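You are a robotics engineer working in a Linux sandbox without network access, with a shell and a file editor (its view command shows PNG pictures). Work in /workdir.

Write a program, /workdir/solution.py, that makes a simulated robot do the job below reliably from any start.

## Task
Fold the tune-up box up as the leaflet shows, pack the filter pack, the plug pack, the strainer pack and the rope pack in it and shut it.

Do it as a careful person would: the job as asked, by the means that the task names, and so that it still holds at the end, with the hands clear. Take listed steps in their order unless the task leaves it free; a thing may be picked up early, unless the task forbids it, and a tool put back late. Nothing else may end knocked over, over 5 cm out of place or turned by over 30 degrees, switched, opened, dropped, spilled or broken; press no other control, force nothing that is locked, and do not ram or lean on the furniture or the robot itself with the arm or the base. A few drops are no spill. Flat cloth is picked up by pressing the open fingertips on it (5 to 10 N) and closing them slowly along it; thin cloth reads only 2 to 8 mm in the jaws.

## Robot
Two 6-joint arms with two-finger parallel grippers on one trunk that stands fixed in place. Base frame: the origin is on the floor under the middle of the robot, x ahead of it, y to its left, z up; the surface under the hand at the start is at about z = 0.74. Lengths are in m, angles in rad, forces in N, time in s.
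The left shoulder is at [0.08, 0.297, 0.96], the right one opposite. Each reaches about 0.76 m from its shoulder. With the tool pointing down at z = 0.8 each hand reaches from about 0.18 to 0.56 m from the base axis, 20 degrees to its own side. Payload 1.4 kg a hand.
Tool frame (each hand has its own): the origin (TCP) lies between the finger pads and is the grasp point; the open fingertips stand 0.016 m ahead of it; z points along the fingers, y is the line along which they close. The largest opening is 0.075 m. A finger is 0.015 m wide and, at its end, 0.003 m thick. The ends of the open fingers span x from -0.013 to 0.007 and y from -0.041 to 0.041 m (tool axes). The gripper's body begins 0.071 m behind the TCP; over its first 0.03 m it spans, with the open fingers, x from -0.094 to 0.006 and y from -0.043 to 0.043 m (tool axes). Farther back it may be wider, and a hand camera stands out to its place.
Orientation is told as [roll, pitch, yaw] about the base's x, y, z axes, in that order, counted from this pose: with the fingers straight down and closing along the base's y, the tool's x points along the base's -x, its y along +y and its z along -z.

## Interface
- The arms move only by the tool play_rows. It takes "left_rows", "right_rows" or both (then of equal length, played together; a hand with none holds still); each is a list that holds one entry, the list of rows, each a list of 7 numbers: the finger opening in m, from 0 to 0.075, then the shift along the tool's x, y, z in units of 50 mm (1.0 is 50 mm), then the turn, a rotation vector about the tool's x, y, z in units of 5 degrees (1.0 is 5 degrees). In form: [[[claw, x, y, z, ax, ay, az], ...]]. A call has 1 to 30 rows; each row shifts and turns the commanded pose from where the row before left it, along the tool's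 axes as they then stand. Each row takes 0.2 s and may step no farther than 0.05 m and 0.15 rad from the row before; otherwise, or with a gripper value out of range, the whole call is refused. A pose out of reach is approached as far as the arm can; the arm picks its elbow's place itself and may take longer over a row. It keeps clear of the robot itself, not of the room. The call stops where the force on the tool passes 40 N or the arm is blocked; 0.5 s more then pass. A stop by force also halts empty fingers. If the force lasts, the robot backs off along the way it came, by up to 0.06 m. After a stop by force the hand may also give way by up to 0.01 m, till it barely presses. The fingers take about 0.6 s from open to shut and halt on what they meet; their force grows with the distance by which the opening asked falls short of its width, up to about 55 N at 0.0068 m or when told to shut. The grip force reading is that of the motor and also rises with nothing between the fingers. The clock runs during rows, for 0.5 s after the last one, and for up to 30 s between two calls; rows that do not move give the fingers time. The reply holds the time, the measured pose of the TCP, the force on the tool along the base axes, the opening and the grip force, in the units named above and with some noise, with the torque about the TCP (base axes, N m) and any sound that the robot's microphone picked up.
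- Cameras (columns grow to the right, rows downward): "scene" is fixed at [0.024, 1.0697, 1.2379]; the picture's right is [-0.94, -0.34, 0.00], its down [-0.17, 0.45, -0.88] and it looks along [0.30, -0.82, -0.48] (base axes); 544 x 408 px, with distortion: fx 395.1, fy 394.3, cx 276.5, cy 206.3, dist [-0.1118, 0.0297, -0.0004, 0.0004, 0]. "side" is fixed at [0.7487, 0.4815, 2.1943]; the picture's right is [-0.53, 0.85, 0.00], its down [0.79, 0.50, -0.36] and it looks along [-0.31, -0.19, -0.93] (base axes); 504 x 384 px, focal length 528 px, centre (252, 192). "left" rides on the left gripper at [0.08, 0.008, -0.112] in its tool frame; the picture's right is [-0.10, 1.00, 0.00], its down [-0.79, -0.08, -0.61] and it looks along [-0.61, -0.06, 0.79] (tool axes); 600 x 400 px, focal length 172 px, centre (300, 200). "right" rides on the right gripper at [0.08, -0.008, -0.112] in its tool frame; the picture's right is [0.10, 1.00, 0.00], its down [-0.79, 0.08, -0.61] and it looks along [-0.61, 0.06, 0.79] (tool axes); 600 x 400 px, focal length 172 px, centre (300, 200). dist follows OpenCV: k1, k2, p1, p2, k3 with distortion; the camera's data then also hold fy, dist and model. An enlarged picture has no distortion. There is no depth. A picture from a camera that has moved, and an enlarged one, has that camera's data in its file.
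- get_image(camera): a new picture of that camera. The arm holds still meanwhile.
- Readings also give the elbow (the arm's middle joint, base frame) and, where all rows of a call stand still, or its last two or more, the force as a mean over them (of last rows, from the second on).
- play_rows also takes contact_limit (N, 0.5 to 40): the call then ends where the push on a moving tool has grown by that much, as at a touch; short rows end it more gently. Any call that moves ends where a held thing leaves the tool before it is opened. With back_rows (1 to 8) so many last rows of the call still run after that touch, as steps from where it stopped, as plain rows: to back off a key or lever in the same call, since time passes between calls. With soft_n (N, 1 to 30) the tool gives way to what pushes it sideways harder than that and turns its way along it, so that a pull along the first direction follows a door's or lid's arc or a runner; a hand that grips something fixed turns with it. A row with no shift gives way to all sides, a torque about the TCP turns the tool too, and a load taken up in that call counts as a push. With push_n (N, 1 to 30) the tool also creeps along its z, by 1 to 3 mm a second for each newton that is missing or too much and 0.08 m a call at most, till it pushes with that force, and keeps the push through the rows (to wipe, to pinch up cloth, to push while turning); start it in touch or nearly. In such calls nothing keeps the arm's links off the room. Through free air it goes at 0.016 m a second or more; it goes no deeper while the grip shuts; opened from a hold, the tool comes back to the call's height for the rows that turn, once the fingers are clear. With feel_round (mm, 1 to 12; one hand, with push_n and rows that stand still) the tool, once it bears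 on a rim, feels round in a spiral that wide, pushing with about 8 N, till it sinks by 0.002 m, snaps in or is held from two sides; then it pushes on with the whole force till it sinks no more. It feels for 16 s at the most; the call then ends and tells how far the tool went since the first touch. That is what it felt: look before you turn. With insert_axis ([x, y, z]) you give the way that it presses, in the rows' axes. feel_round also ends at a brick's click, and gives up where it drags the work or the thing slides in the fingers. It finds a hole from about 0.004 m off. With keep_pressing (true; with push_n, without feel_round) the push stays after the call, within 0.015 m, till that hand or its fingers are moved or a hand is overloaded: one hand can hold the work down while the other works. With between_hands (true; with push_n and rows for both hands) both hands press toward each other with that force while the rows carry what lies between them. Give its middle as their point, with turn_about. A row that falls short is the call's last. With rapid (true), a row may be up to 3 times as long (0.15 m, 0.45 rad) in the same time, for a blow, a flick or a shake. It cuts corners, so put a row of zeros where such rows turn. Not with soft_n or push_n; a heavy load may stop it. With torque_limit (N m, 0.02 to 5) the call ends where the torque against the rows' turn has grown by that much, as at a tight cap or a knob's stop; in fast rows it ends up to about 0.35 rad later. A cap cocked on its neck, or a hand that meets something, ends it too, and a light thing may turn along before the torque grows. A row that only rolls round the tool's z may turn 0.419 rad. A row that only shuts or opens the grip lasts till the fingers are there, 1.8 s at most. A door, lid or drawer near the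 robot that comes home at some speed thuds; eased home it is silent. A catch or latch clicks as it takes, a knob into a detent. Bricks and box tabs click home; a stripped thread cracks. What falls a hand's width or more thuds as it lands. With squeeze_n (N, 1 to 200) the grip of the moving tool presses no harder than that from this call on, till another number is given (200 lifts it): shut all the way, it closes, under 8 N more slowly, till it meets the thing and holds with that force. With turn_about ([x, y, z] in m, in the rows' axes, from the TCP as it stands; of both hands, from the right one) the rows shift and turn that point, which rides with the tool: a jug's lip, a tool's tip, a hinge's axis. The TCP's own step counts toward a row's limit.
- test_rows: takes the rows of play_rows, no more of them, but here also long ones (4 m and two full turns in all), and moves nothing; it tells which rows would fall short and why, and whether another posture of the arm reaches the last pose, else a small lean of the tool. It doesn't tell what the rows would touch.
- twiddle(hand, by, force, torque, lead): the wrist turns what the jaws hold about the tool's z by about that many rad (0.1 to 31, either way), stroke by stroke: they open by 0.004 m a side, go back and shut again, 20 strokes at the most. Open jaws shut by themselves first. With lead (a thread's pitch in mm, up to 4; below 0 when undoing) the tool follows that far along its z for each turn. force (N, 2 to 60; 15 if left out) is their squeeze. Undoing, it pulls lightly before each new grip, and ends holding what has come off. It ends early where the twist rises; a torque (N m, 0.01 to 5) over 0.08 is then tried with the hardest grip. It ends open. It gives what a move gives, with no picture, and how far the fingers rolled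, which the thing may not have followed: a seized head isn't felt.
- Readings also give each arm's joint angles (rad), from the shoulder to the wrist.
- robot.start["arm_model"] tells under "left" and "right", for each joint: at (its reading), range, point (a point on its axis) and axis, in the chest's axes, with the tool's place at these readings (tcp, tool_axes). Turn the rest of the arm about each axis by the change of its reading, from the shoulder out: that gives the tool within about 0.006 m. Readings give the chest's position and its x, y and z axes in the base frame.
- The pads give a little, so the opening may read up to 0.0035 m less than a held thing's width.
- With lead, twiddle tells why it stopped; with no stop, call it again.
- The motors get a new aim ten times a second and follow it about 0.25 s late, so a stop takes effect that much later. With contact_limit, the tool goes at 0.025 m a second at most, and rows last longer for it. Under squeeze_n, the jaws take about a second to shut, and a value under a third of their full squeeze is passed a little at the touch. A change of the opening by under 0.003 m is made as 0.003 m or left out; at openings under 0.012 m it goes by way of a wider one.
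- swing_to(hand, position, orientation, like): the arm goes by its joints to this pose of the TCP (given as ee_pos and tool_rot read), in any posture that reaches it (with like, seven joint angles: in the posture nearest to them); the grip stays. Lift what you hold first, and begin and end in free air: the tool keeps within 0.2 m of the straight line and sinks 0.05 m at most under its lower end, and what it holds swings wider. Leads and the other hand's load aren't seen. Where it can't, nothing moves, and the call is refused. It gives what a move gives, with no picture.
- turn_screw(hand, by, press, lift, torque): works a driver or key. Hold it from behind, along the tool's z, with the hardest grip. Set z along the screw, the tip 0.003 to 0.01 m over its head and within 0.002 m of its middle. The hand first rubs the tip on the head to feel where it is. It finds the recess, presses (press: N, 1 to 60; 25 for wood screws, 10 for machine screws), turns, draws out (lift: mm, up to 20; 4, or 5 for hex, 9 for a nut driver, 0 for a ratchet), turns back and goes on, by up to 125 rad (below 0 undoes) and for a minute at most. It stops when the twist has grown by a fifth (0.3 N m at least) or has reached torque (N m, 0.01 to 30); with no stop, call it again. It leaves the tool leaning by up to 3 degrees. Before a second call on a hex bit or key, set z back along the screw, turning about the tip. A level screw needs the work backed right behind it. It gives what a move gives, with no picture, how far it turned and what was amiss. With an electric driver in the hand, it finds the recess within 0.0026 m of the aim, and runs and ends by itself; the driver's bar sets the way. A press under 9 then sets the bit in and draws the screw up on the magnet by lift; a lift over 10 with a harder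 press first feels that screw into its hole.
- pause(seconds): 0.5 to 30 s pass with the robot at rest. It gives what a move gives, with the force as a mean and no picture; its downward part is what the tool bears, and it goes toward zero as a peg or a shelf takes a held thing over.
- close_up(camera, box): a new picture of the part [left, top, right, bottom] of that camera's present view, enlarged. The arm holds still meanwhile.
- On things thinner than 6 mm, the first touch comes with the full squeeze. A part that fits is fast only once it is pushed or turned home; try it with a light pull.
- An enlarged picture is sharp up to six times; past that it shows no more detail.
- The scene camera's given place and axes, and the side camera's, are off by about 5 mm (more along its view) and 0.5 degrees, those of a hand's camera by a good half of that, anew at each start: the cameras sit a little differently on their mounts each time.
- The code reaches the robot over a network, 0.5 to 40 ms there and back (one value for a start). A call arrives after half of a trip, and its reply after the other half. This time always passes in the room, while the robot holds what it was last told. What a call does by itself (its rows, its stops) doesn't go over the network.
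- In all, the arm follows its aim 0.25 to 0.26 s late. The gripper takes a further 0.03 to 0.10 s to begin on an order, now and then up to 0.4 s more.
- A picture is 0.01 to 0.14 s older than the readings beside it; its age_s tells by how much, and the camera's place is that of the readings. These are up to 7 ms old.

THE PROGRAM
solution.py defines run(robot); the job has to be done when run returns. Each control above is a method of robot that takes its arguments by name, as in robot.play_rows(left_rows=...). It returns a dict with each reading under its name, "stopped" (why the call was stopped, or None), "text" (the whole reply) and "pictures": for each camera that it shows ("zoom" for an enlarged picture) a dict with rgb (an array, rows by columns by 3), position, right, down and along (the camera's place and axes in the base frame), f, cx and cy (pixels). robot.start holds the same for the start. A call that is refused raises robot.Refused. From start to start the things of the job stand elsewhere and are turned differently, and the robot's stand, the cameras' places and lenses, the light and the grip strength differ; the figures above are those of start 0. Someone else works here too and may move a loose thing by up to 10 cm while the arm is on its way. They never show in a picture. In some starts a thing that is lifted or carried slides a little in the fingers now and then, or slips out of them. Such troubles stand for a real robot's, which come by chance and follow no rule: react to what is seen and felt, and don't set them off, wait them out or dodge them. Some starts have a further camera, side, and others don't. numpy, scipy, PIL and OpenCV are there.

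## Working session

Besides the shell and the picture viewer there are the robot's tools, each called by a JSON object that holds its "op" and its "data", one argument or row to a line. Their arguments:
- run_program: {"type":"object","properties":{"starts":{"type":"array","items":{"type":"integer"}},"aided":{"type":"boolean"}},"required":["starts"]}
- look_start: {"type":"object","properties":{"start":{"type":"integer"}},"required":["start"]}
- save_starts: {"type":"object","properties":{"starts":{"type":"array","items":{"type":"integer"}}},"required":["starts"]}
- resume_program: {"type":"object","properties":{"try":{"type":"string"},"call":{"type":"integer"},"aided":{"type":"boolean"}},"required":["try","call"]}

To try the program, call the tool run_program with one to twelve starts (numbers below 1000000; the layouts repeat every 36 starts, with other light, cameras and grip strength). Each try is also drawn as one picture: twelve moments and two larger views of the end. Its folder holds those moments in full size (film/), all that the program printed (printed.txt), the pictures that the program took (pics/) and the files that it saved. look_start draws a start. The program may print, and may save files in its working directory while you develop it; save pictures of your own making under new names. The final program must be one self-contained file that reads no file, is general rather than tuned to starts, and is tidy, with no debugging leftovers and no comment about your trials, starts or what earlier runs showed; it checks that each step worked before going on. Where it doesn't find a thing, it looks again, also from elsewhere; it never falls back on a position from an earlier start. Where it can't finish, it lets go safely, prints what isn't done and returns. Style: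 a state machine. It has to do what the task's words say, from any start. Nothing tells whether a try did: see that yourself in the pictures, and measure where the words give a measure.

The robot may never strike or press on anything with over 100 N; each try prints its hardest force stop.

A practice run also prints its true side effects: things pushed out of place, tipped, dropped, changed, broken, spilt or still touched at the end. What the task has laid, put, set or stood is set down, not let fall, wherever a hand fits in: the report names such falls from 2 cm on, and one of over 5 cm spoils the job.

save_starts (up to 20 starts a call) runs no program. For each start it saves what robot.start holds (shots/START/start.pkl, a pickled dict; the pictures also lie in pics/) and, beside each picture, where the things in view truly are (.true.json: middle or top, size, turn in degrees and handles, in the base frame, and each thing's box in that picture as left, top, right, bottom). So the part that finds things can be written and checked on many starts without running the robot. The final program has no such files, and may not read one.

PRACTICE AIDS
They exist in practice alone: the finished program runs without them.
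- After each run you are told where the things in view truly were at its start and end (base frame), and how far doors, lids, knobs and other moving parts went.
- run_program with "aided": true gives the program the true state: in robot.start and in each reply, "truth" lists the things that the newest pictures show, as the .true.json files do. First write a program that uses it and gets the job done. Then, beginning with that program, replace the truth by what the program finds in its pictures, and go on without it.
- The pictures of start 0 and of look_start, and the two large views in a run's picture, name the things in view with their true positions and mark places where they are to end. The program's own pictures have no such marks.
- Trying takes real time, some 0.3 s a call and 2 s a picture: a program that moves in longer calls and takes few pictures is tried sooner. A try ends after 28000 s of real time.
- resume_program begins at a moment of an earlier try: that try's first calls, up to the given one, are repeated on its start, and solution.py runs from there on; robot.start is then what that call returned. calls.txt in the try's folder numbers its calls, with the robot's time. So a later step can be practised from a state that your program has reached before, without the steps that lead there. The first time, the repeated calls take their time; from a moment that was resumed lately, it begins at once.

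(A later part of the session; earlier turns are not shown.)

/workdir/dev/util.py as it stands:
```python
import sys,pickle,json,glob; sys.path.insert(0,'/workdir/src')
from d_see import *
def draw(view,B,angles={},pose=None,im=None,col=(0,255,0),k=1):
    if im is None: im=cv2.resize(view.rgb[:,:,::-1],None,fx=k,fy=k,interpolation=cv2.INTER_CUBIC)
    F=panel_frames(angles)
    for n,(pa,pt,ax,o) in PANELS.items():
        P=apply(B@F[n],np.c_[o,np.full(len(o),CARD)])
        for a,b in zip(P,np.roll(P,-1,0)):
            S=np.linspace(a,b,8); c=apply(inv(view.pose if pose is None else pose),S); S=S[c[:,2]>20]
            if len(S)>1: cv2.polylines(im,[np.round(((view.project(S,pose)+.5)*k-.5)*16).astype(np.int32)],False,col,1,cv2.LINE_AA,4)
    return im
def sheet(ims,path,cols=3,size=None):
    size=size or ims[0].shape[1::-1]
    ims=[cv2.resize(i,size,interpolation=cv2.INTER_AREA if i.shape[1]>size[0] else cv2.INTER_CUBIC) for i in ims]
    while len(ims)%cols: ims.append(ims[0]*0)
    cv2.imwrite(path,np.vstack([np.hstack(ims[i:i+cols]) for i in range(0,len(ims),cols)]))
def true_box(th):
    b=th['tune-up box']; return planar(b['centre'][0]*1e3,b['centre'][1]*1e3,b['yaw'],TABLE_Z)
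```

```bash
cd /workdir; cat src/i_pack.py; ls runs | tail -30; cat runs/129_start104/printed.txt; ls runs/129_start104; uniq -c runs/129_start103/printed.txt
```

```text
from h_shut import *


# ---------------------------------------------------------------- packing

SEATS = {"filter": (25, -30, 0), "plug": (-57, -24, 90), "strainer": (-38, 47, 0), "rope": (42, 37, 0)}
HANDY_PLACE = (370, -320)
PACK_SQUEEZE = 12.0
CARRY_HEIGHT = 68.0
WORK_AREAS = ((530, -290), (610, -170))        # far and right bounds of the room that the folding takes


def pack_balls(name, pose):
    """Balls that fill a pack."""
    half = half_size(name)
    radius = half.min()
    along, across = (np.linspace(radius - h, h - radius, math.ceil(h / radius)) for h in half[:2])
    return np.array([(*apply(pose, (a, b, 0)), radius + 1) for a in along for b in across])


def grasps_on(name):
    """Poses of the tool across a pack, each with its pitch."""
    return [(pitch, tip_pose(aim(-Z, side * X) @ rot(Y, pitch), (0, 0, 17 - half_size(name)[2]), (-3, 0, 6)))
            for side in (-1, 1) for pitch in range(-48, 37, 12)]


def is_clear_of_walls(name, pose, margin):
    """Whether a pack, at a pose in the box, leaves room for the lid's wings and flap."""
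    u, v, _ = apply(pose, CORNERS * half_size(name)).T
    return np.abs(u).max() <= 88 - margin and v.min() >= -75 + margin and v.max() <= 82 - margin


class Packer(Closer):
    def is_seated(self, name):
        return name in self.packed and is_clear_of_walls(name, self.packed[name][0], 0)

    def is_handy(self, name):
        return name in self.things and math.dist(self.pose_of(name)[:2, 3], HANDY_PLACE) < 60

    def is_free(self, name, pose, margin, blocks):
        """Whether a pack could lie there, over the table and clear of everything else."""
        balls = pack_balls(name, pose)
        gaps = [gap for n, gap in zip(blocks.names, blocks.gaps(balls)) if n != name]
        return min(map(self.inland, balls)) > 30 and min(gaps, default=99) > margin

    def seats(self, name):
        """Free places in the box: the planned one, or else the nearest others."""
        planned, box = SEATS[name], self.estimate.box()
        others = Blocks({n: block for n, block in self.blocks().blocks.items() if n in PACK_SIZES or n == "lid"})
        places = sorted(itertools.product(range(-70, 71, 5), range(-60, 66, 5), (0, 90)), key=lambda p: math.dist(p, planned))
        poses = (planar(*place, CARD + half_size(name)[2]) for place in (planned, *places))
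        free = (box @ pose for pose in poses if is_clear_of_walls(name, pose, 5) and self.is_free(name, box @ pose, 4, others))
        return [pose @ planar(0, 0, turn) for pose in itertools.islice(free, 10) for turn in (0, 180)]

    def parking_places(self, name):
        """Free places to the right of the work, the farthest first."""
        blocks = self.blocks()
        poses = (planar(x, y, yaw, TABLE_Z + half_size(name)[2]) for y in range(-480, -219, 25) for x in range(250, 611, 20)
                 for yaw in (0, 180, 90, 270))
        return [pose for pose in poses if not self.is_in_the_way(name, pose) and self.is_free(name, pose, 38, blocks)]

    def free_places(self, name, xs=range(250, 671, 30), ys=range(-470, 401, 30)):
        """Free places on the table, the handiest first."""
        blocks, yaw = self.blocks(), heading(self.estimate.box()[:, 0]) + SEATS[name][2]
        places = sorted(itertools.product(xs, ys), key=lambda p: math.dist(p, HANDY_PLACE))
        poses = (planar(*place, yaw + turn, TABLE_Z + half_size(name)[2]) for place in places for turn in (0, 180, 90, 270))
        return (pose for pose in poses if self.is_free(name, pose, 38, blocks))

    def handy_places(self, name):
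        """Free places from which the right hand takes a pack most easily, lying as it will in its seat."""
        return list(itertools.islice(self.free_places(name, range(270, 491, 20), range(-460, -199, 20)), 60))

    @staticmethod
    def is_in_the_way(name, pose):
        x, y, _ = apply(pose, CORNERS * half_size(name)).T
        return any(x.min() < far and y.max() > right for far, right in WORK_AREAS)

    def plan_setting_down(self, hand, name, grasp, goals, blocks):
        """The first goal that the hand reaches with ease, else the easiest, as (ease, goal)."""
        rated = []
        for rank, goal in enumerate(goals):
            poses = [goal @ grasp, shift(0, 0, CARRY_HEIGHT) @ goal @ grasp]
            ease = self.ease(hand, poses, PACK_SIZES[name][1] - 2, [name, "table", "floor"], blocks, 5)
            rated.append((ease - min(rank // 2, 4), goal))
            if ease >= 4:
                break
        return max(rated, key=lambda option: option[0], default=(-99.0, None))

    def plan_packing(self):
        """Makes sure that the right hand reaches all the seats, and that the lid can then be shut."""
        for name in PACK_SIZES:
            goals, blocks = self.seats(name)[:2], self.blocks()
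            for pitches in ((-24, -36), (-12, 0)):
                self.best([self.plan_setting_down("right", name, grasp, goals, blocks) for pitch, grasp in grasps_on(name)
                           if pitch in pitches], f"pack the {name} pack")
        self.plan_shutting()

    def plan_taking(self, name, goals):
        """Picks a hand, a grasp and an opening that also serve for one of the goals."""
        pose, half = self.pose_of(name), half_size(name)
        blocks, rated = self.blocks(), []
        for hand, (pitch, grasp) in itertools.product(HANDS, grasps_on(name)):
            poses = [pose @ grasp, shift(0, 0, CARRY_HEIGHT) @ pose @ grasp]
            for spare in (26, 14):
                gap = min(OPEN, 2 * half[1] + spare)
                ease = self.ease(hand, poses, gap, [name, "floor"], blocks, 4)
                if ease >= 0:
                    ease += self.plan_setting_down(hand, name, grasp, goals, blocks)[0]
                    rated.append((ease + 0.3 * spare - 0.05 * abs(pitch) - 4 * (hand == "left"), (hand, grasp, gap)))
                    break
        return self.best(rated, f"take the {name} pack")

    def take(self, name, hand, grasp, gap):
        self.park(other(hand))
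        self.travel(hand, shift(0, 0, 58) @ self.pose_of(name) @ grasp, grip=gap)
        self.see_pack(hand, name, self.pose_of(name))
        T = self.pose_of(name) @ grasp
        self.home_in(hand, shift(0, 0, 32) @ T, within=2)
        if self.lower(hand, T):
            raise Trouble(f"the fingers met something beside the {name} pack")
        self.hands.set_grip(hand, 0, squeeze_n=PACK_SQUEEZE)
        self.note("#took " + name, hand)
        self.held = hand, name, inv(self.pose_of(name)) @ self.where(hand)
        self.forget(name)
        self.check_hold()
        self.rise(hand, CARRY_HEIGHT)
        self.check_hold()

    def holds_pack(self):
        return self.held is not None and abs(self.hands.gap(self.held[0]) - PACK_SIZES[self.held[1]][1]) < 7

    def check_hold(self):
        if not self.holds_pack():
            raise Trouble(f"the {self.held[1]} pack is not in the fingers")

    def choose_place(self, choices):
        """A goal for the held pack, from the first choice of places that has one in reach; at the last, any free place."""
        hand, name, grasp = self.held
        for places in (*choices, self.free_places):
            with contextlib.suppress(NoRoom):
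                return self.best([self.plan_setting_down(hand, name, grasp, places(name), self.blocks())], "set it down")
        raise NoRoom(f"no room to set the {name} pack down")

    def set_down(self, *choices):
        """Carries the held pack to a place, lowers it until it bears, and lets go.

        A pack that has slid down in the fingers unseen bears early, but not by as much as one that lands on another."""
        hand, name, grasp = self.held
        goal, box = self.choose_place(choices), self.estimate.box()
        in_box = self.lies_in_box(name, goal)
        self.travel(hand, shift(0, 0, CARRY_HEIGHT) @ goal @ grasp, load=pack_balls(name, inv(grasp)), speed=120)
        self.check_hold()
        if in_box:
            self.look(hand)
            goal = self.estimate.box() @ inv(box) @ goal
        grasp = self.see_held(hand, name, grasp)
        for height, within in ((58, 2), (32, 1.5)) if in_box else ((32, 4),):
            self.home_in(hand, shift(0, 0, height) @ goal @ grasp, within=within)
            self.check_hold()
        bears = self.lower(hand, shift(0, 0, -20) @ goal @ grasp)
        height = (self.where(hand) @ inv(grasp))[2, 3] - goal[2, 3]
        self.note(f"#down {name} {height:.1f}", hand)
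        if height > 22 or (height < -17 and not bears):
            self.rise(hand, CARRY_HEIGHT)
            self.spot_packs(hand, list(self.packed))
            raise Trouble(f"the {name} pack did not come to rest where it should")
        self.go(hand, shift(0, 0, 2) @ self.where(hand), grip=PACK_SIZES[name][1] + 7, settle=1, squeeze_n=200)
        self.held = None
        self.put(name, goal)
        self.rise(hand, 75)
        self.spot_packs(hand, [name])

    def plan_fetching(self, name):
        """Picks a hand, a pose of its closed fingertips on a pack, and a pull that brings it nearer to the right arm."""
        pose, blocks, rated = self.pose_of(name), self.blocks(), []
        top = apply(pose, half_size(name) * Z)
        for hand in HANDS:
            outward = heading(top - arm_base(hand))
            pulls = [length * (rot(Z, outward + aside) @ -X) for aside in range(-60, 61, 20) for length in (70, 110, 150)]
            gains = [math.dist(top, arm_base("right")) - math.dist(top + pull, arm_base("right")) for pull in pulls]
            pulls = [(pull, gain) for pull, gain in zip(pulls, gains) if gain > 25
                     and all(self.is_free(name, shift(s * pull) @ pose, 5 + 20 * s, blocks) for s in (0.25, 0.5, 0.75, 1))]
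            for tilt, camera in itertools.product((15, 30, 40, 50, 58, 65), (-100, -75, -50, 0, 50, 75, 100)):
                T = tip_pose(leaning(tilt, outward + 180, outward + 180 + camera), top, TIP_POINT)
                ease = self.ease(hand, [T, shift(0, 0, 40) @ T], 0, [name], blocks, 12)
                for pull, gain in pulls if ease >= 0 else ():
                    along = self.ease(hand, [shift(s * pull) @ T for s in (0.5, 1)], 0, [name], blocks)
                    rated.append((min(ease, along) + 0.1 * gain - 0.1 * tilt - 15 * (hand == "left"), (hand, T, pull)))
        return self.best(rated, f"reach the {name} pack")

    def fetch(self, name, hand, T, pull):
        """Slides a pack that can't be gripped where it lies."""
        pose = self.pose_of(name)
        self.park(other(hand))
        self.travel(hand, shift(0, 0, 40) @ T, grip=0)
        self.see_pack(hand, name, pose)
        self.stroke(hand, shift(self.pose_of(name)[:3, 3] - pose[:3, 3]) @ T, pull, 6)
        self.put(name, shift(pull) @ self.pose_of(name))
        if self.spot_packs(hand, [name]):
            self.find_packs([name])
121_start52
121_start53
121_start54
121_start55
121_start56
121_start57
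121_start58
121_start59
122_start39
123_start72
123_start77
123_start81
123_start85
124_start77
125_start77
126_start77
127_start77
128_start77
129_start101
129_start102
129_start103
129_start104
129_start105
129_start106
129_start113
129_start120
129_start96
129_start97
129_start98
129_start99
make_room: the rope pack is not in the fingers
Not done: stopped at 'roll front wall' (can't lock the front wall).
calls.txt
film
film.png
pics
printed.txt
solution.py
      1 make_room: the arm was stopped on its way: stopped in row 14 (right hand): the held thing left the tool; the commanded pose is now the measured one
      1 set_tray_down: no room to pack the rope pack
     24 set_tray_down: no free way for the arm
      1 Not done: stopped at 'set tray down' (can't get over the troubles).
```

View /workdir/runs/129_start104/film.png

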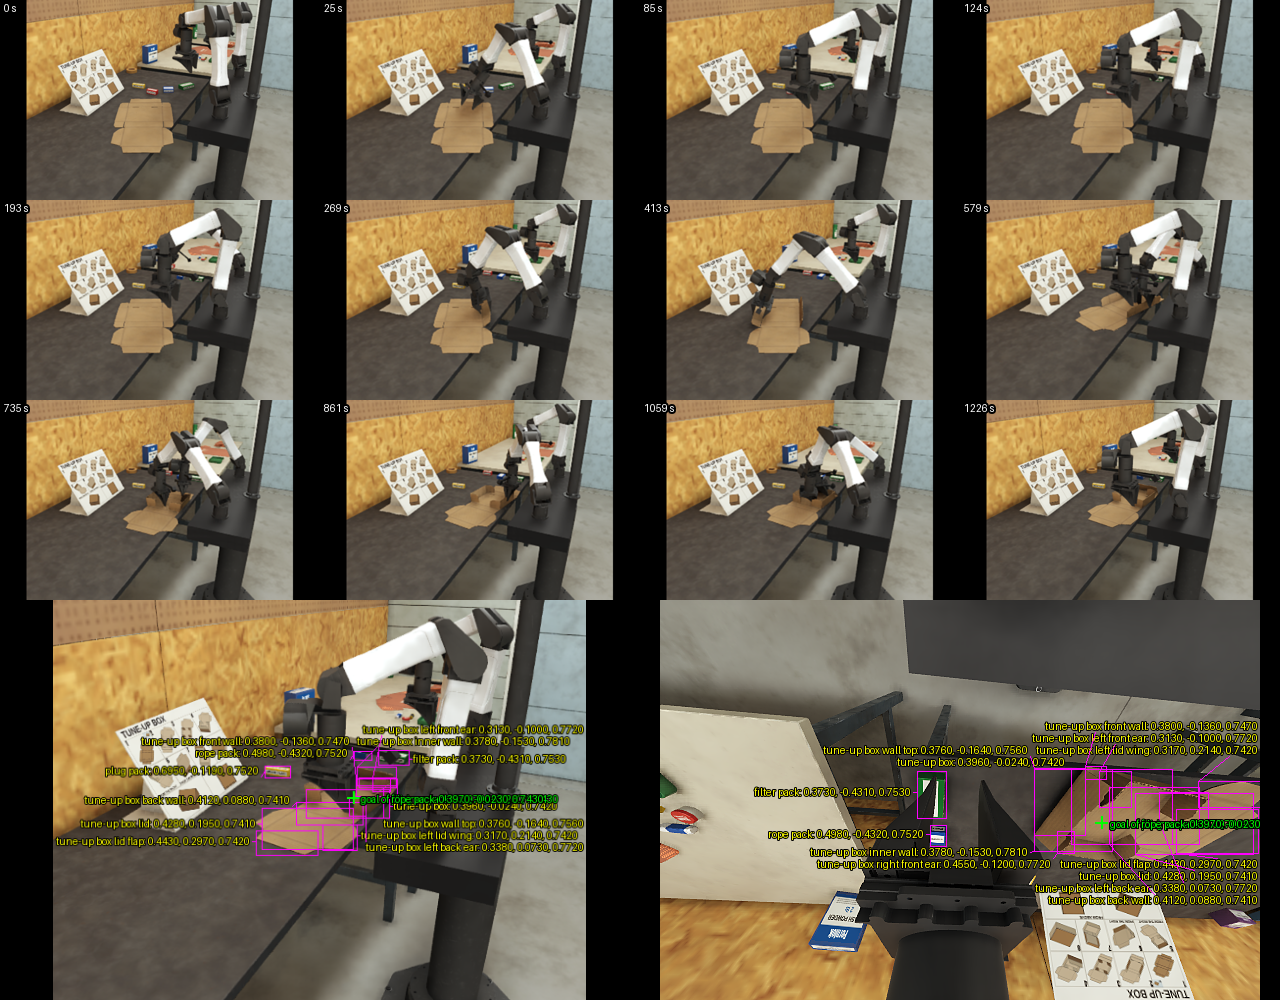

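```bash
cd /workdir; wc -l runs/129_start104/calls.txt; head -5 runs/129_start104/calls.txt; grep -n -i -E "stop|click" runs/129_start104/calls.txt | cut -c1-220 | head -40; ls runs/129_start104/pics | wc -l; ls runs/129_start104/pics/*.png | tail -60 | xargs -n1 basename | tr '\n' ' '; cat dev/run.py; cat dev/v.py
```

```text
792 runs/129_start104/calls.txt
1 0.1 s get_image
2 2.5 s get_image
3 2.9 s get_image
4 3.1 s get_image
5 3.2 s get_image
282
365_zoom.png 367_left.png 383_left.png 384_zoom.png 386_left.png 396_left.png 397_zoom.png 401_right.png 416_right.png 417_zoom.png 419_right.png 420_zoom.png 421_right.png 424_left.png 433_left.png 434_zoom.png 437_right.png 446_left.png 454_left.png 455_zoom.png 458_right.png 466_left.png 474_left.png 475_zoom.png 478_left.png 486_right.png 493_right.png 494_zoom.png 497_left.png 503_right.png 510_right.png 511_zoom.png 515_left.png 547_left.png 548_zoom.png 550_left.png 551_zoom.png 560_left.png 561_zoom.png 563_left.png 569_right.png 607_left.png 608_zoom.png 611_left.png 618_right.png 619_zoom.png 663_left.png 664_zoom.png 667_left.png 675_right.png 731_left.png 732_zoom.png 735_left.png 742_right.png 789_left.png 790_zoom.png 793_left.png 800_right.png 838_left.png 839_zoom.png """Development wrapper: logs, saves views and states. solution.py: from run import *"""
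import sys; sys.path.insert(0,'/workdir/src'); sys.path.insert(0,'/workdir/dev')
import builtins,pickle,os,copy,time,glob
def ints(v): return ','.join(str(int(round(x))) for x in v)
builtins.ints=ints
def wrap(a,p=360.): return (a+p/2)%p-p/2
from j_job import *
from util import draw,sheet,true_box
np.set_printoptions(precision=1,suppress=True,linewidth=200)
NAMES={'left side':'near side','right side':'far side','left front ear':'near front ear','right front ear':'far front ear','left back ear':'near back ear','right back ear':'far back ear','front wall':'front','wall top':'ridge','inner wall':'inner','back wall':'back','lid':'lid','lid flap':'flap','left lid wing':'near wing','right lid wing':'far wing'}
SHORT={'near side':'nS','far side':'fS','near front ear':'nFE','far front ear':'fFE','near back ear':'nBE','far back ear':'fBE','front':'F','ridge':'R','inner':'I','back':'B','lid':'L','flap':'T','near wing':'nW','far wing':'fW'}
def true_angles(reply): return {NAMES[t['name'][12:]]:t['now'] for t in reply.get('truth',[]) if t['name'][12:] in NAMES}
def tthing(reply,name='tune-up box'): return next((t for t in reply.get('truth',[]) if t['name']==name),None)
class Counting:
    def __init__(s,r): s.f=open('texts.txt','w'); s.r=r; s.n=0; s.start=r.start; s.Refused=r.Refused; s.last=r.start
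    def __getattr__(s,k):
        f=getattr(s.r,k)
        if not callable(f): return f
        def g(**a):
            s.n+=1; s.last=f(**a)
            if k not in ('get_image','close_up'): s.f.write(f"[{s.n}] {k} "+str({x:y for x,y in a.items() if 'rows' not in x})+' '+str(s.last.get('text')).replace('\n',' | ')+'\n'); s.f.flush()
            return s.last
        return g
class Dev(Job):
    """Everything goes to log.txt; only lines that matter are printed."""
    stop_at=None; keep_views=True; verbose=False
    def __init__(s,robot):
        if 'left_ee_pos' not in robot.start: robot.start=robot.pause(seconds=0.5)
        super().__init__(Counting(robot)); s.ang={}; s.shown={}; s.k=0; s.tb=None; s.logf=open('log.txt','w')
        mv=s.hands.move
        def loud(*a,**k):
            r=mv(*a,**k)
            if r: s.note('#   !! '+r[:40]+r[52:90],*a[0])
            elif s.verbose: s.note('#    .',*a[0])
            return r
        s.hands.move=loud
    def truth(s):
        r=s.hands.robot.last; s.ang.update(true_angles(r)); s.tb=tthing(r) or s.tb
    def note(s,text,*hands):
        if 'take hold of the blank: -' in text: return
        s.truth(); r=s.hands.reply; out=f"[{s.hands.robot.n}] {r['time']:.0f}s {text.lstrip('#')}"
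        new=[k for k in CREASES if k in s.ang and abs(s.ang[k]-s.shown.get(k,0))>1.5]; s.shown.update({k:s.ang[k] for k in new})
        if new: out+=' {'+' '.join(f'{SHORT[k]}={s.ang[k]:.0f}' for k in new)+'}'
        if s.tb:
            b=np.array([s.tb['centre'][0]*1e3,s.tb['centre'][1]*1e3,s.tb['yaw']]); d=b-getattr(s,'b0',b)
            if np.abs(d).max()>1.5 or not hasattr(s,'b0'): s.b0=b; out+=f' <moved {ints(d)}>'
        for h in hands:
            T=inv(s.estimate.box())@s.where(h); Bx=s.estimate.box()[:3,:3]
            out+=f" | {h[0]} {ints(apply(T,(1,0,TIP)))} F={ints(Bx.T@s.hands.force(h))} g={s.hands.gap(h):.1f}/{r[h+'_grip_force']:.0f}N"
        if hands and r.get('heard'): out+=f" heard={r['heard']}"
        s.logf.write(out+'\n'); s.logf.flush()
    def view(s,cam,around=None):
        v=super().view(cam,around); s.truth(); s.k+=1; v.k=s.k; v.truth=s.hands.robot.last.get('truth')
        return v
    def dump(s,views,tag):
        if not s.keep_views: return
        vs=[]
        for v in views:
            w=copy.copy(v); w.hsv=w.card=w.warm=None; w.rgb=cv2.imencode('.png',v.rgb)[1]; w.hidden=np.packbits(v.hidden>.5); w.robot=np.packbits(v.robot>0); w.box=np.packbits(v.box>0); vs.append(w)
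        pickle.dump(dict(views=vs,est=s.estimate,unsure=s.unsure,things=s.things,packed=s.packed,ang=s.ang,box=s.tb),open(f'{tag}{views[-1].k:03d}.pkl','wb'))
    def fit_box(s,views,span,turn):
        s.dump(views,'v'); u=set(s.unsure); ok=super().fit_box(views,span,turn); E=s.estimate; a=E.angles(); b=s.tb
        off=[f"{SHORT[k]}={a[k]:.0f}"+(f"/{s.ang[k]:.0f}" if k in s.ang else '') for k in CREASES if k in u or (k in s.ang and abs(a[k]-s.ang[k])>6)]
        err=E.x[E.part['place']]-[b['centre'][0]*1e3,b['centre'][1]*1e3,b['yaw']] if b and E.lying_on=='floor' else None
        s.note(f"#   v{views[-1].k} at {ints(E.x[E.part['place']])} {' '.join(off)}"+(f" ERR {ints(err)}" if err is not None and (np.abs(err)>(7,7,2)).any() else ''))
        return ok
    def sight(s,view,name,doubt):
        s.dump([view],'p'); ok=super().sight(view,name,doubt); t=tthing({'truth':view.truth or []},name+' pack')
        if ok and t: P=s.pose_of(name); s.note(f"#   p{view.k} {name} off by {ints(P[:2,3]-np.array(t['centre'][:2])*1e3)} {wrap(heading(P[:,0])-t['yaw'],180):.0f}")
        return ok
    def see_held(s,hand,name,grasp):
        g=super().see_held(hand,name,grasp); return g
    def note_edges(s,views): s.dump(views,'e')
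    def find_table_edges(s):
        super().find_table_edges(); s.note('edges '+' '.join(f'{o:.0f}/{heading(n):.1f}' for n,o in s.edges))
    def recover(s):
        s.note('RECOVER '+s.why); super().recover()
    why=''
    def step(s):
        s.save()
        if s.stop_at and s.stop_at(s): raise SystemExit
        s.note('== '+s.state); t=time.process_time()
        try: return super().step()
        except Trouble as e: s.why=str(e); raise
    SAVED=('estimate','things','packed','gains','unsure','firm','calm','edges','held','state','tries','learnt','ang','k')
    def save(s):
        d={k:getattr(s,k) for k in s.SAVED}; d['hands']=(s.hands.told,s.hands.grip); d['pics']={k:dict(p,rgb=np.zeros_like(p['rgb'])[:,:,:1].repeat(3,2)) for k,p in s.hands.robot.start['pictures'].items()}
        import gzip; pickle.dump(d,gzip.open(f's{s.hands.robot.n:04d}.pkl','wb',1))
    def load(s,run,n):
        import gzip; d=pickle.load(gzip.open(glob.glob(f'/workdir/runs/{run if "_" in run else run+"_start*"}/s{n:04d}.pkl')[0],'rb'))
        s.hands.told,s.hands.grip=d.pop('hands')
        for k,p in d.pop('pics').items(): s.hands.robot.start.setdefault('pictures',{})[k]=p
        s.__dict__.update(d); s.hands.robot.n+=n
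def go(robot,resume=None,stop_at=None,tweak=None):
    R=Dev(robot); R.stop_at=stop_at
    if resume: R.load(*resume)
    if tweak: tweak(R)
    try: R.run()
    except SystemExit: pass
    finally: R.note('END '+R.state); print('END',R.state,R.hands.robot.n)
    return R
def load_views(path):
    d=pickle.load(open(path,'rb'))
    for v in d['views']:
        v.rgb=cv2.imdecode(v.rgb,1); h,w=v.rgb.shape[:2]
        v.hidden=np.unpackbits(v.hidden)[:h*w].reshape(h,w).astype(np.float32); v.robot=np.unpackbits(v.robot)[:h*w].reshape(h,w)
        if hasattr(v,'box'): v.box=np.unpackbits(v.box)[:h*w].reshape(h,w)
        v.hsv=cv2.cvtColor(cv2.GaussianBlur(v.rgb.astype(np.float32)/255,(0,0),0.6),cv2.COLOR_RGB2HSV).transpose(2,0,1)
        v.card=card_likeness(v.rgb); v.warm=v.rgb[...,0].astype(np.float32)-v.rgb[...,2]
    return d
import sys; sys.path.insert(0,'/workdir/dev')
from run import *
from util import *
ims=[]
for f in sys.argv[1:]:
    d=load_views(f); E=d['est']
    for v in d['views']:
        v.pose=E.camera(v); im=v.rgb.copy()
        _,_,px,_=outline_in(v,E.frames())
        for p in px.astype(int): cv2.circle(im,tuple(p),1,(0,255,0),-1)
        im[v.hidden>.5]=(im[v.hidden>.5]*0.6+(0,0,90)).astype(np.uint8)
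        ims.append(im)
    print(f,{SHORT[k]:round(a) for k,a in E.angles().items()},{SHORT[k]:round(a) for k,a in d['ang'].items()})
sheet([i[:,:,::-1] for i in ims],'/workdir/view/a.png',cols=2,size=(600,400))
```

```bash
cd /workdir; python3 - <<'E'
import sys; sys.path.insert(0,'dev')
from util import *
import cv2
p='runs/129_start104/pics/'
fs=['503_right','510_right','547_left','548_zoom','569_right','607_left','618_right','675_right']
sheet([cv2.imread(p+f+'.png') for f in fs],'view/a.png',cols=2,size=(750,500))
E
sed -n 470,580p runs/129_start104/calls.txt | cut -c1-100 | tr '\n' ';'; cat src/b_arm.py | sed -n 120,237p
```

```text
470 796.0 s play_rows;471 797.0 s play_rows;472 798.1 s play_rows;473 799.5 s play_rows;474 800.4 s play_rows;475 801.4 s play_rows;476 802.3 s play_rows;477 803.2 s play_rows;478 804.2 s play_rows;479 805.1 s play_rows;480 806.1 s play_rows;481 807.0 s play_rows;482 808.0 s play_rows;483 808.9 s play_rows;484 809.9 s play_rows;485 810.8 s play_rows;486 817.0 s play_rows;487 818.2 s play_rows;488 819.7 s play_rows;489 820.7 s play_rows;490 822.3 s play_rows;491 823.2 s play_rows;492 824.2 s play_rows;493 825.3 s play_rows;494 830.9 s pause;495 833.8 s play_rows;496 835.0 s play_rows;497 835.9 s play_rows;498 838.3 s play_rows;499 838.3 s get_image;500 838.4 s close_up;501 851.7 s play_rows;502 851.7 s get_image;503 851.9 s close_up;504 853.6 s play_rows;505 854.6 s play_rows;506 857.6 s play_rows;507 859.6 s play_rows;508 860.5 s play_rows;509 861.7 s play_rows;510 863.0 s play_rows;511 863.1 s get_image;512 863.1 s close_up;513 870.7 s play_rows;514 870.7 s get_image;515 872.5 s play_rows;516 873.6 s play_rows;517 874.6 s play_rows;518 875.5 s play_rows;519 878.1 s play_rows;520 878.1 s get_image;521 879.9 s play_rows;522 880.8 s play_rows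;523 882.0 s play_rows;524 883.1 s play_rows;525 884.5 s play_rows;526 885.8 s play_rows;527 887.2 s play_rows;528 888.5 s play_rows;529 889.9 s play_rows;530 891.0 s play_rows;531 892.4 s play_rows;532 893.5 s play_rows;533 894.7 s play_rows;534 895.8 s play_rows;535 897.0 s play_rows;536 898.2 s play_rows;537 899.1 s play_rows;538 900.2 s play_rows;539 903.2 s play_rows;540 904.2 s play_rows;541 905.3 s play_rows;542 906.3 s play_rows;543 907.2 s play_rows;544 908.4 s play_rows;545 909.3 s play_rows;546 910.3 s play_rows;547 911.4 s play_rows;548 912.2 s play_rows;549 913.5 s play_rows;550 914.6 s play_rows;551 916.4 s play_rows;552 917.3 s play_rows;553 918.2 s play_rows;554 919.6 s play_rows;555 920.5 s play_rows;556 922.3 s play_rows;557 922.3 s get_image;558 922.4 s close_up;559 927.8 s play_rows;560 930.0 s play_rows;561 930.0 s get_image;562 931.8 s play_rows;563 932.9 s play_rows;564 933.9 s play_rows;565 934.8 s play_rows;566 936.1 s play_rows;567 938.5 s play_rows;568 938.6 s get_image;569 938.9 s close_up;570 940.6 s play_rows;571 941.6 s play_rows;572 942.7 s play_rows;573 943.9 s play_rows;574 945.2 s play_rows;575 946.6 s play_rows;576 947.9 s play_rows;577 949.3 s play_rows;578 950.6 s play_rows;579 951.8 s play_rows;580 953.1 s play_rows;FINGER_BALLS = build_finger_balls()
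PALM_BALLS = np.array([(x, y, -78, 14) for x in (-84, -64, -44, -24, -6) for y in (-30, -10, 10, 30)]
                      + [(-44, 0, -z, 30) for z in (105, 125, 145, 166)]
                      + [(83, 0, -120, 24), (50, 0, -123, 12), (25, 0, -123, 12), (0, 0, -122, 12)], float)


def finger_balls(T, gap):
    x, y, z, radius = FINGER_BALLS.T
    centres = np.vstack([np.c_[x, s * (gap / 2 + y), z] for s in (-1, 1)])
    return np.c_[apply(T, centres), np.tile(radius, 2)]


def arm_balls(T, joints):
    """Balls (centre, radius) round the gripper's body and the arm, in the base frame."""
    shoulder, elbow, forearm_end, wrist = joints
    outward = unit(np.cross(T[:3, 2], np.cross(Z, wrist - shoulder)))
    arm = [(*forearm_end, 52), (*(wrist + 65 * outward), 38), (*((forearm_end + wrist) / 2 + 58 * outward), 34)]
    arm += [(*(forearm_end + s * (elbow - forearm_end)), 36) for s in (0.2, 0.4, 0.6, 0.8)]
    return np.vstack([np.c_[apply(T, PALM_BALLS[:, :3]), PALM_BALLS[:, 3]], arm])


class Hands:
    """Moves the two tools through absolute poses and keeps track of what they were told."""

    def __init__(self, robot):
        self.robot = robot
        self.reply = robot.start
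        self.told = {h: self.pose(h) for h in HANDS}
        self.grip = {h: OPEN for h in HANDS}
        self.heard_click = False

    def pose(self, hand):
        R = Rotation.from_euler("xyz", self.reply[hand + "_tool_rot"]).as_matrix() @ TOOL_DOWN
        return frame(R, 1000 * np.array(self.reply[hand + "_ee_pos"]))

    def force(self, hand):
        return np.array(self.reply[hand + "_contact_force"], float)

    def gap(self, hand):
        return 1000 * self.reply[hand + "_finger_gap"]

    def move(self, paths, speed=150.0, turn=35.0, grips=None, settle=0, **options):
        """Follows the waypoints {hand: [pose, ...]}, with one opening for all of them or one for each.

        Two hands pass their waypoints together. Card that slides out of open fingers doesn't end the move.
        Returns why the robot stopped early, or None.
        """
        step, twist = min(0.2 * speed, 45.0), min(0.2 * turn, 8.0)
        count = max(1, *(len(p) for p in paths.values()))
        stops, openings = {}, {}
        for h, path in paths.items():
            stops[h] = [self.told[h], *path]
            stops[h] += stops[h][-1:] * (count - len(path))
            wanted = (grips or {}).get(h, self.grip[h])
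            openings[h] = [self.grip[h], *wanted] if np.ndim(wanted) else [wanted] * (count + 1)
        marks = []
        for i in range(count):
            legs = [apart(*s[i:i + 2]) for s in stops.values()]
            n = max(1, math.ceil(max(max(d / step, a / twist) for d, a in legs) - 1e-6))
            marks += [(i, (k + 1) / n) for k in range(n)]
        marks += marks[-1:] * settle
        for first in range(0, len(marks), 30):
            tracks, rows = {}, {}
            for h in paths:
                part = marks[first:first + 30]
                tracks[h] = [self.told[h]] + [blend(*stops[h][i:i + 2], s) for i, s in part]
                widths = [np.clip(np.interp(s, (0, 1), openings[h][i:i + 2]), 0, OPEN) for i, s in part]
                rows[h + "_rows"] = [[self._row(*leg) for leg in zip(widths, tracks[h], tracks[h][1:])]]
                self.grip[h] = float(widths[-1])
            self.reply = self.robot.play_rows(**rows, **options)
            self.heard_click |= "click" in str(self.reply.get("heard"))
            stopped = self.reply["stopped"] or ("out of reach" if "out of reach" in self.reply["text"] else None)
            for h, track in tracks.items():
                self.told[h] = self._told_after(h, track, stopped)
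            slip = re.search(r"row (\d+) \((\w+) hand\).*left the tool", stopped or "")
            if slip and self.grip[slip[2]] > 0:
                i = part[min(int(slip[1]), len(part)) - 1][0]
                return self.move({h: stops[h][i + 1:] for h in paths}, speed, turn,
                                 {h: openings[h][i + 1:] for h in paths}, settle, **options)
            if stopped:
                return stopped
        return None

    @staticmethod
    def _row(width, A, B):
        step = inv(A) @ B
        return [float(width) / 1000] + (step[:3, 3] / 50).tolist() + (rotvec(step[:3, :3]) / 5).tolist()

    def _told_after(self, hand, track, stopped):
        if not stopped:
            return track[-1]
        here = self.pose(hand)
        if "row's line" not in stopped and (stopped != "out of reach" or np.linalg.norm(self.force(hand)) < 6):
            return here
        fine = [blend(a, b, s) for a, b in zip(track, track[1:]) for s in np.linspace(0, 1, 21)]
        return min(fine, key=lambda T: np.dot(apart(T, here), (1.0, 0.5)))

    def go(self, hand, *poses, grip=None, **options):
        return self.move({hand: list(poses)}, grips=None if grip is None else {hand: grip}, **options)

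    def set_grip(self, hand, width, **options):
        return self.go(hand, grip=width, settle=1, **options)

    def pause(self, seconds):
        self.reply = self.robot.pause(seconds=seconds)

    def picture(self, camera, box=None):
        """A picture; a hand's camera takes it again as long as the arm is still creeping."""
        for _ in range(4):
            if box is None:
                picture = self.robot.get_image(camera=camera)["pictures"][camera]
            else:
                picture = self.robot.close_up(camera=camera, box=[int(round(b)) for b in box])["pictures"]["zoom"]
            if camera not in HANDS or math.dist(1000 * np.array(picture["position"]),
                                                (self.pose(camera) @ camera_mount(camera))[:3, 3]) < 2.5:
                break
            self.pause(0.5)
        return picture
```

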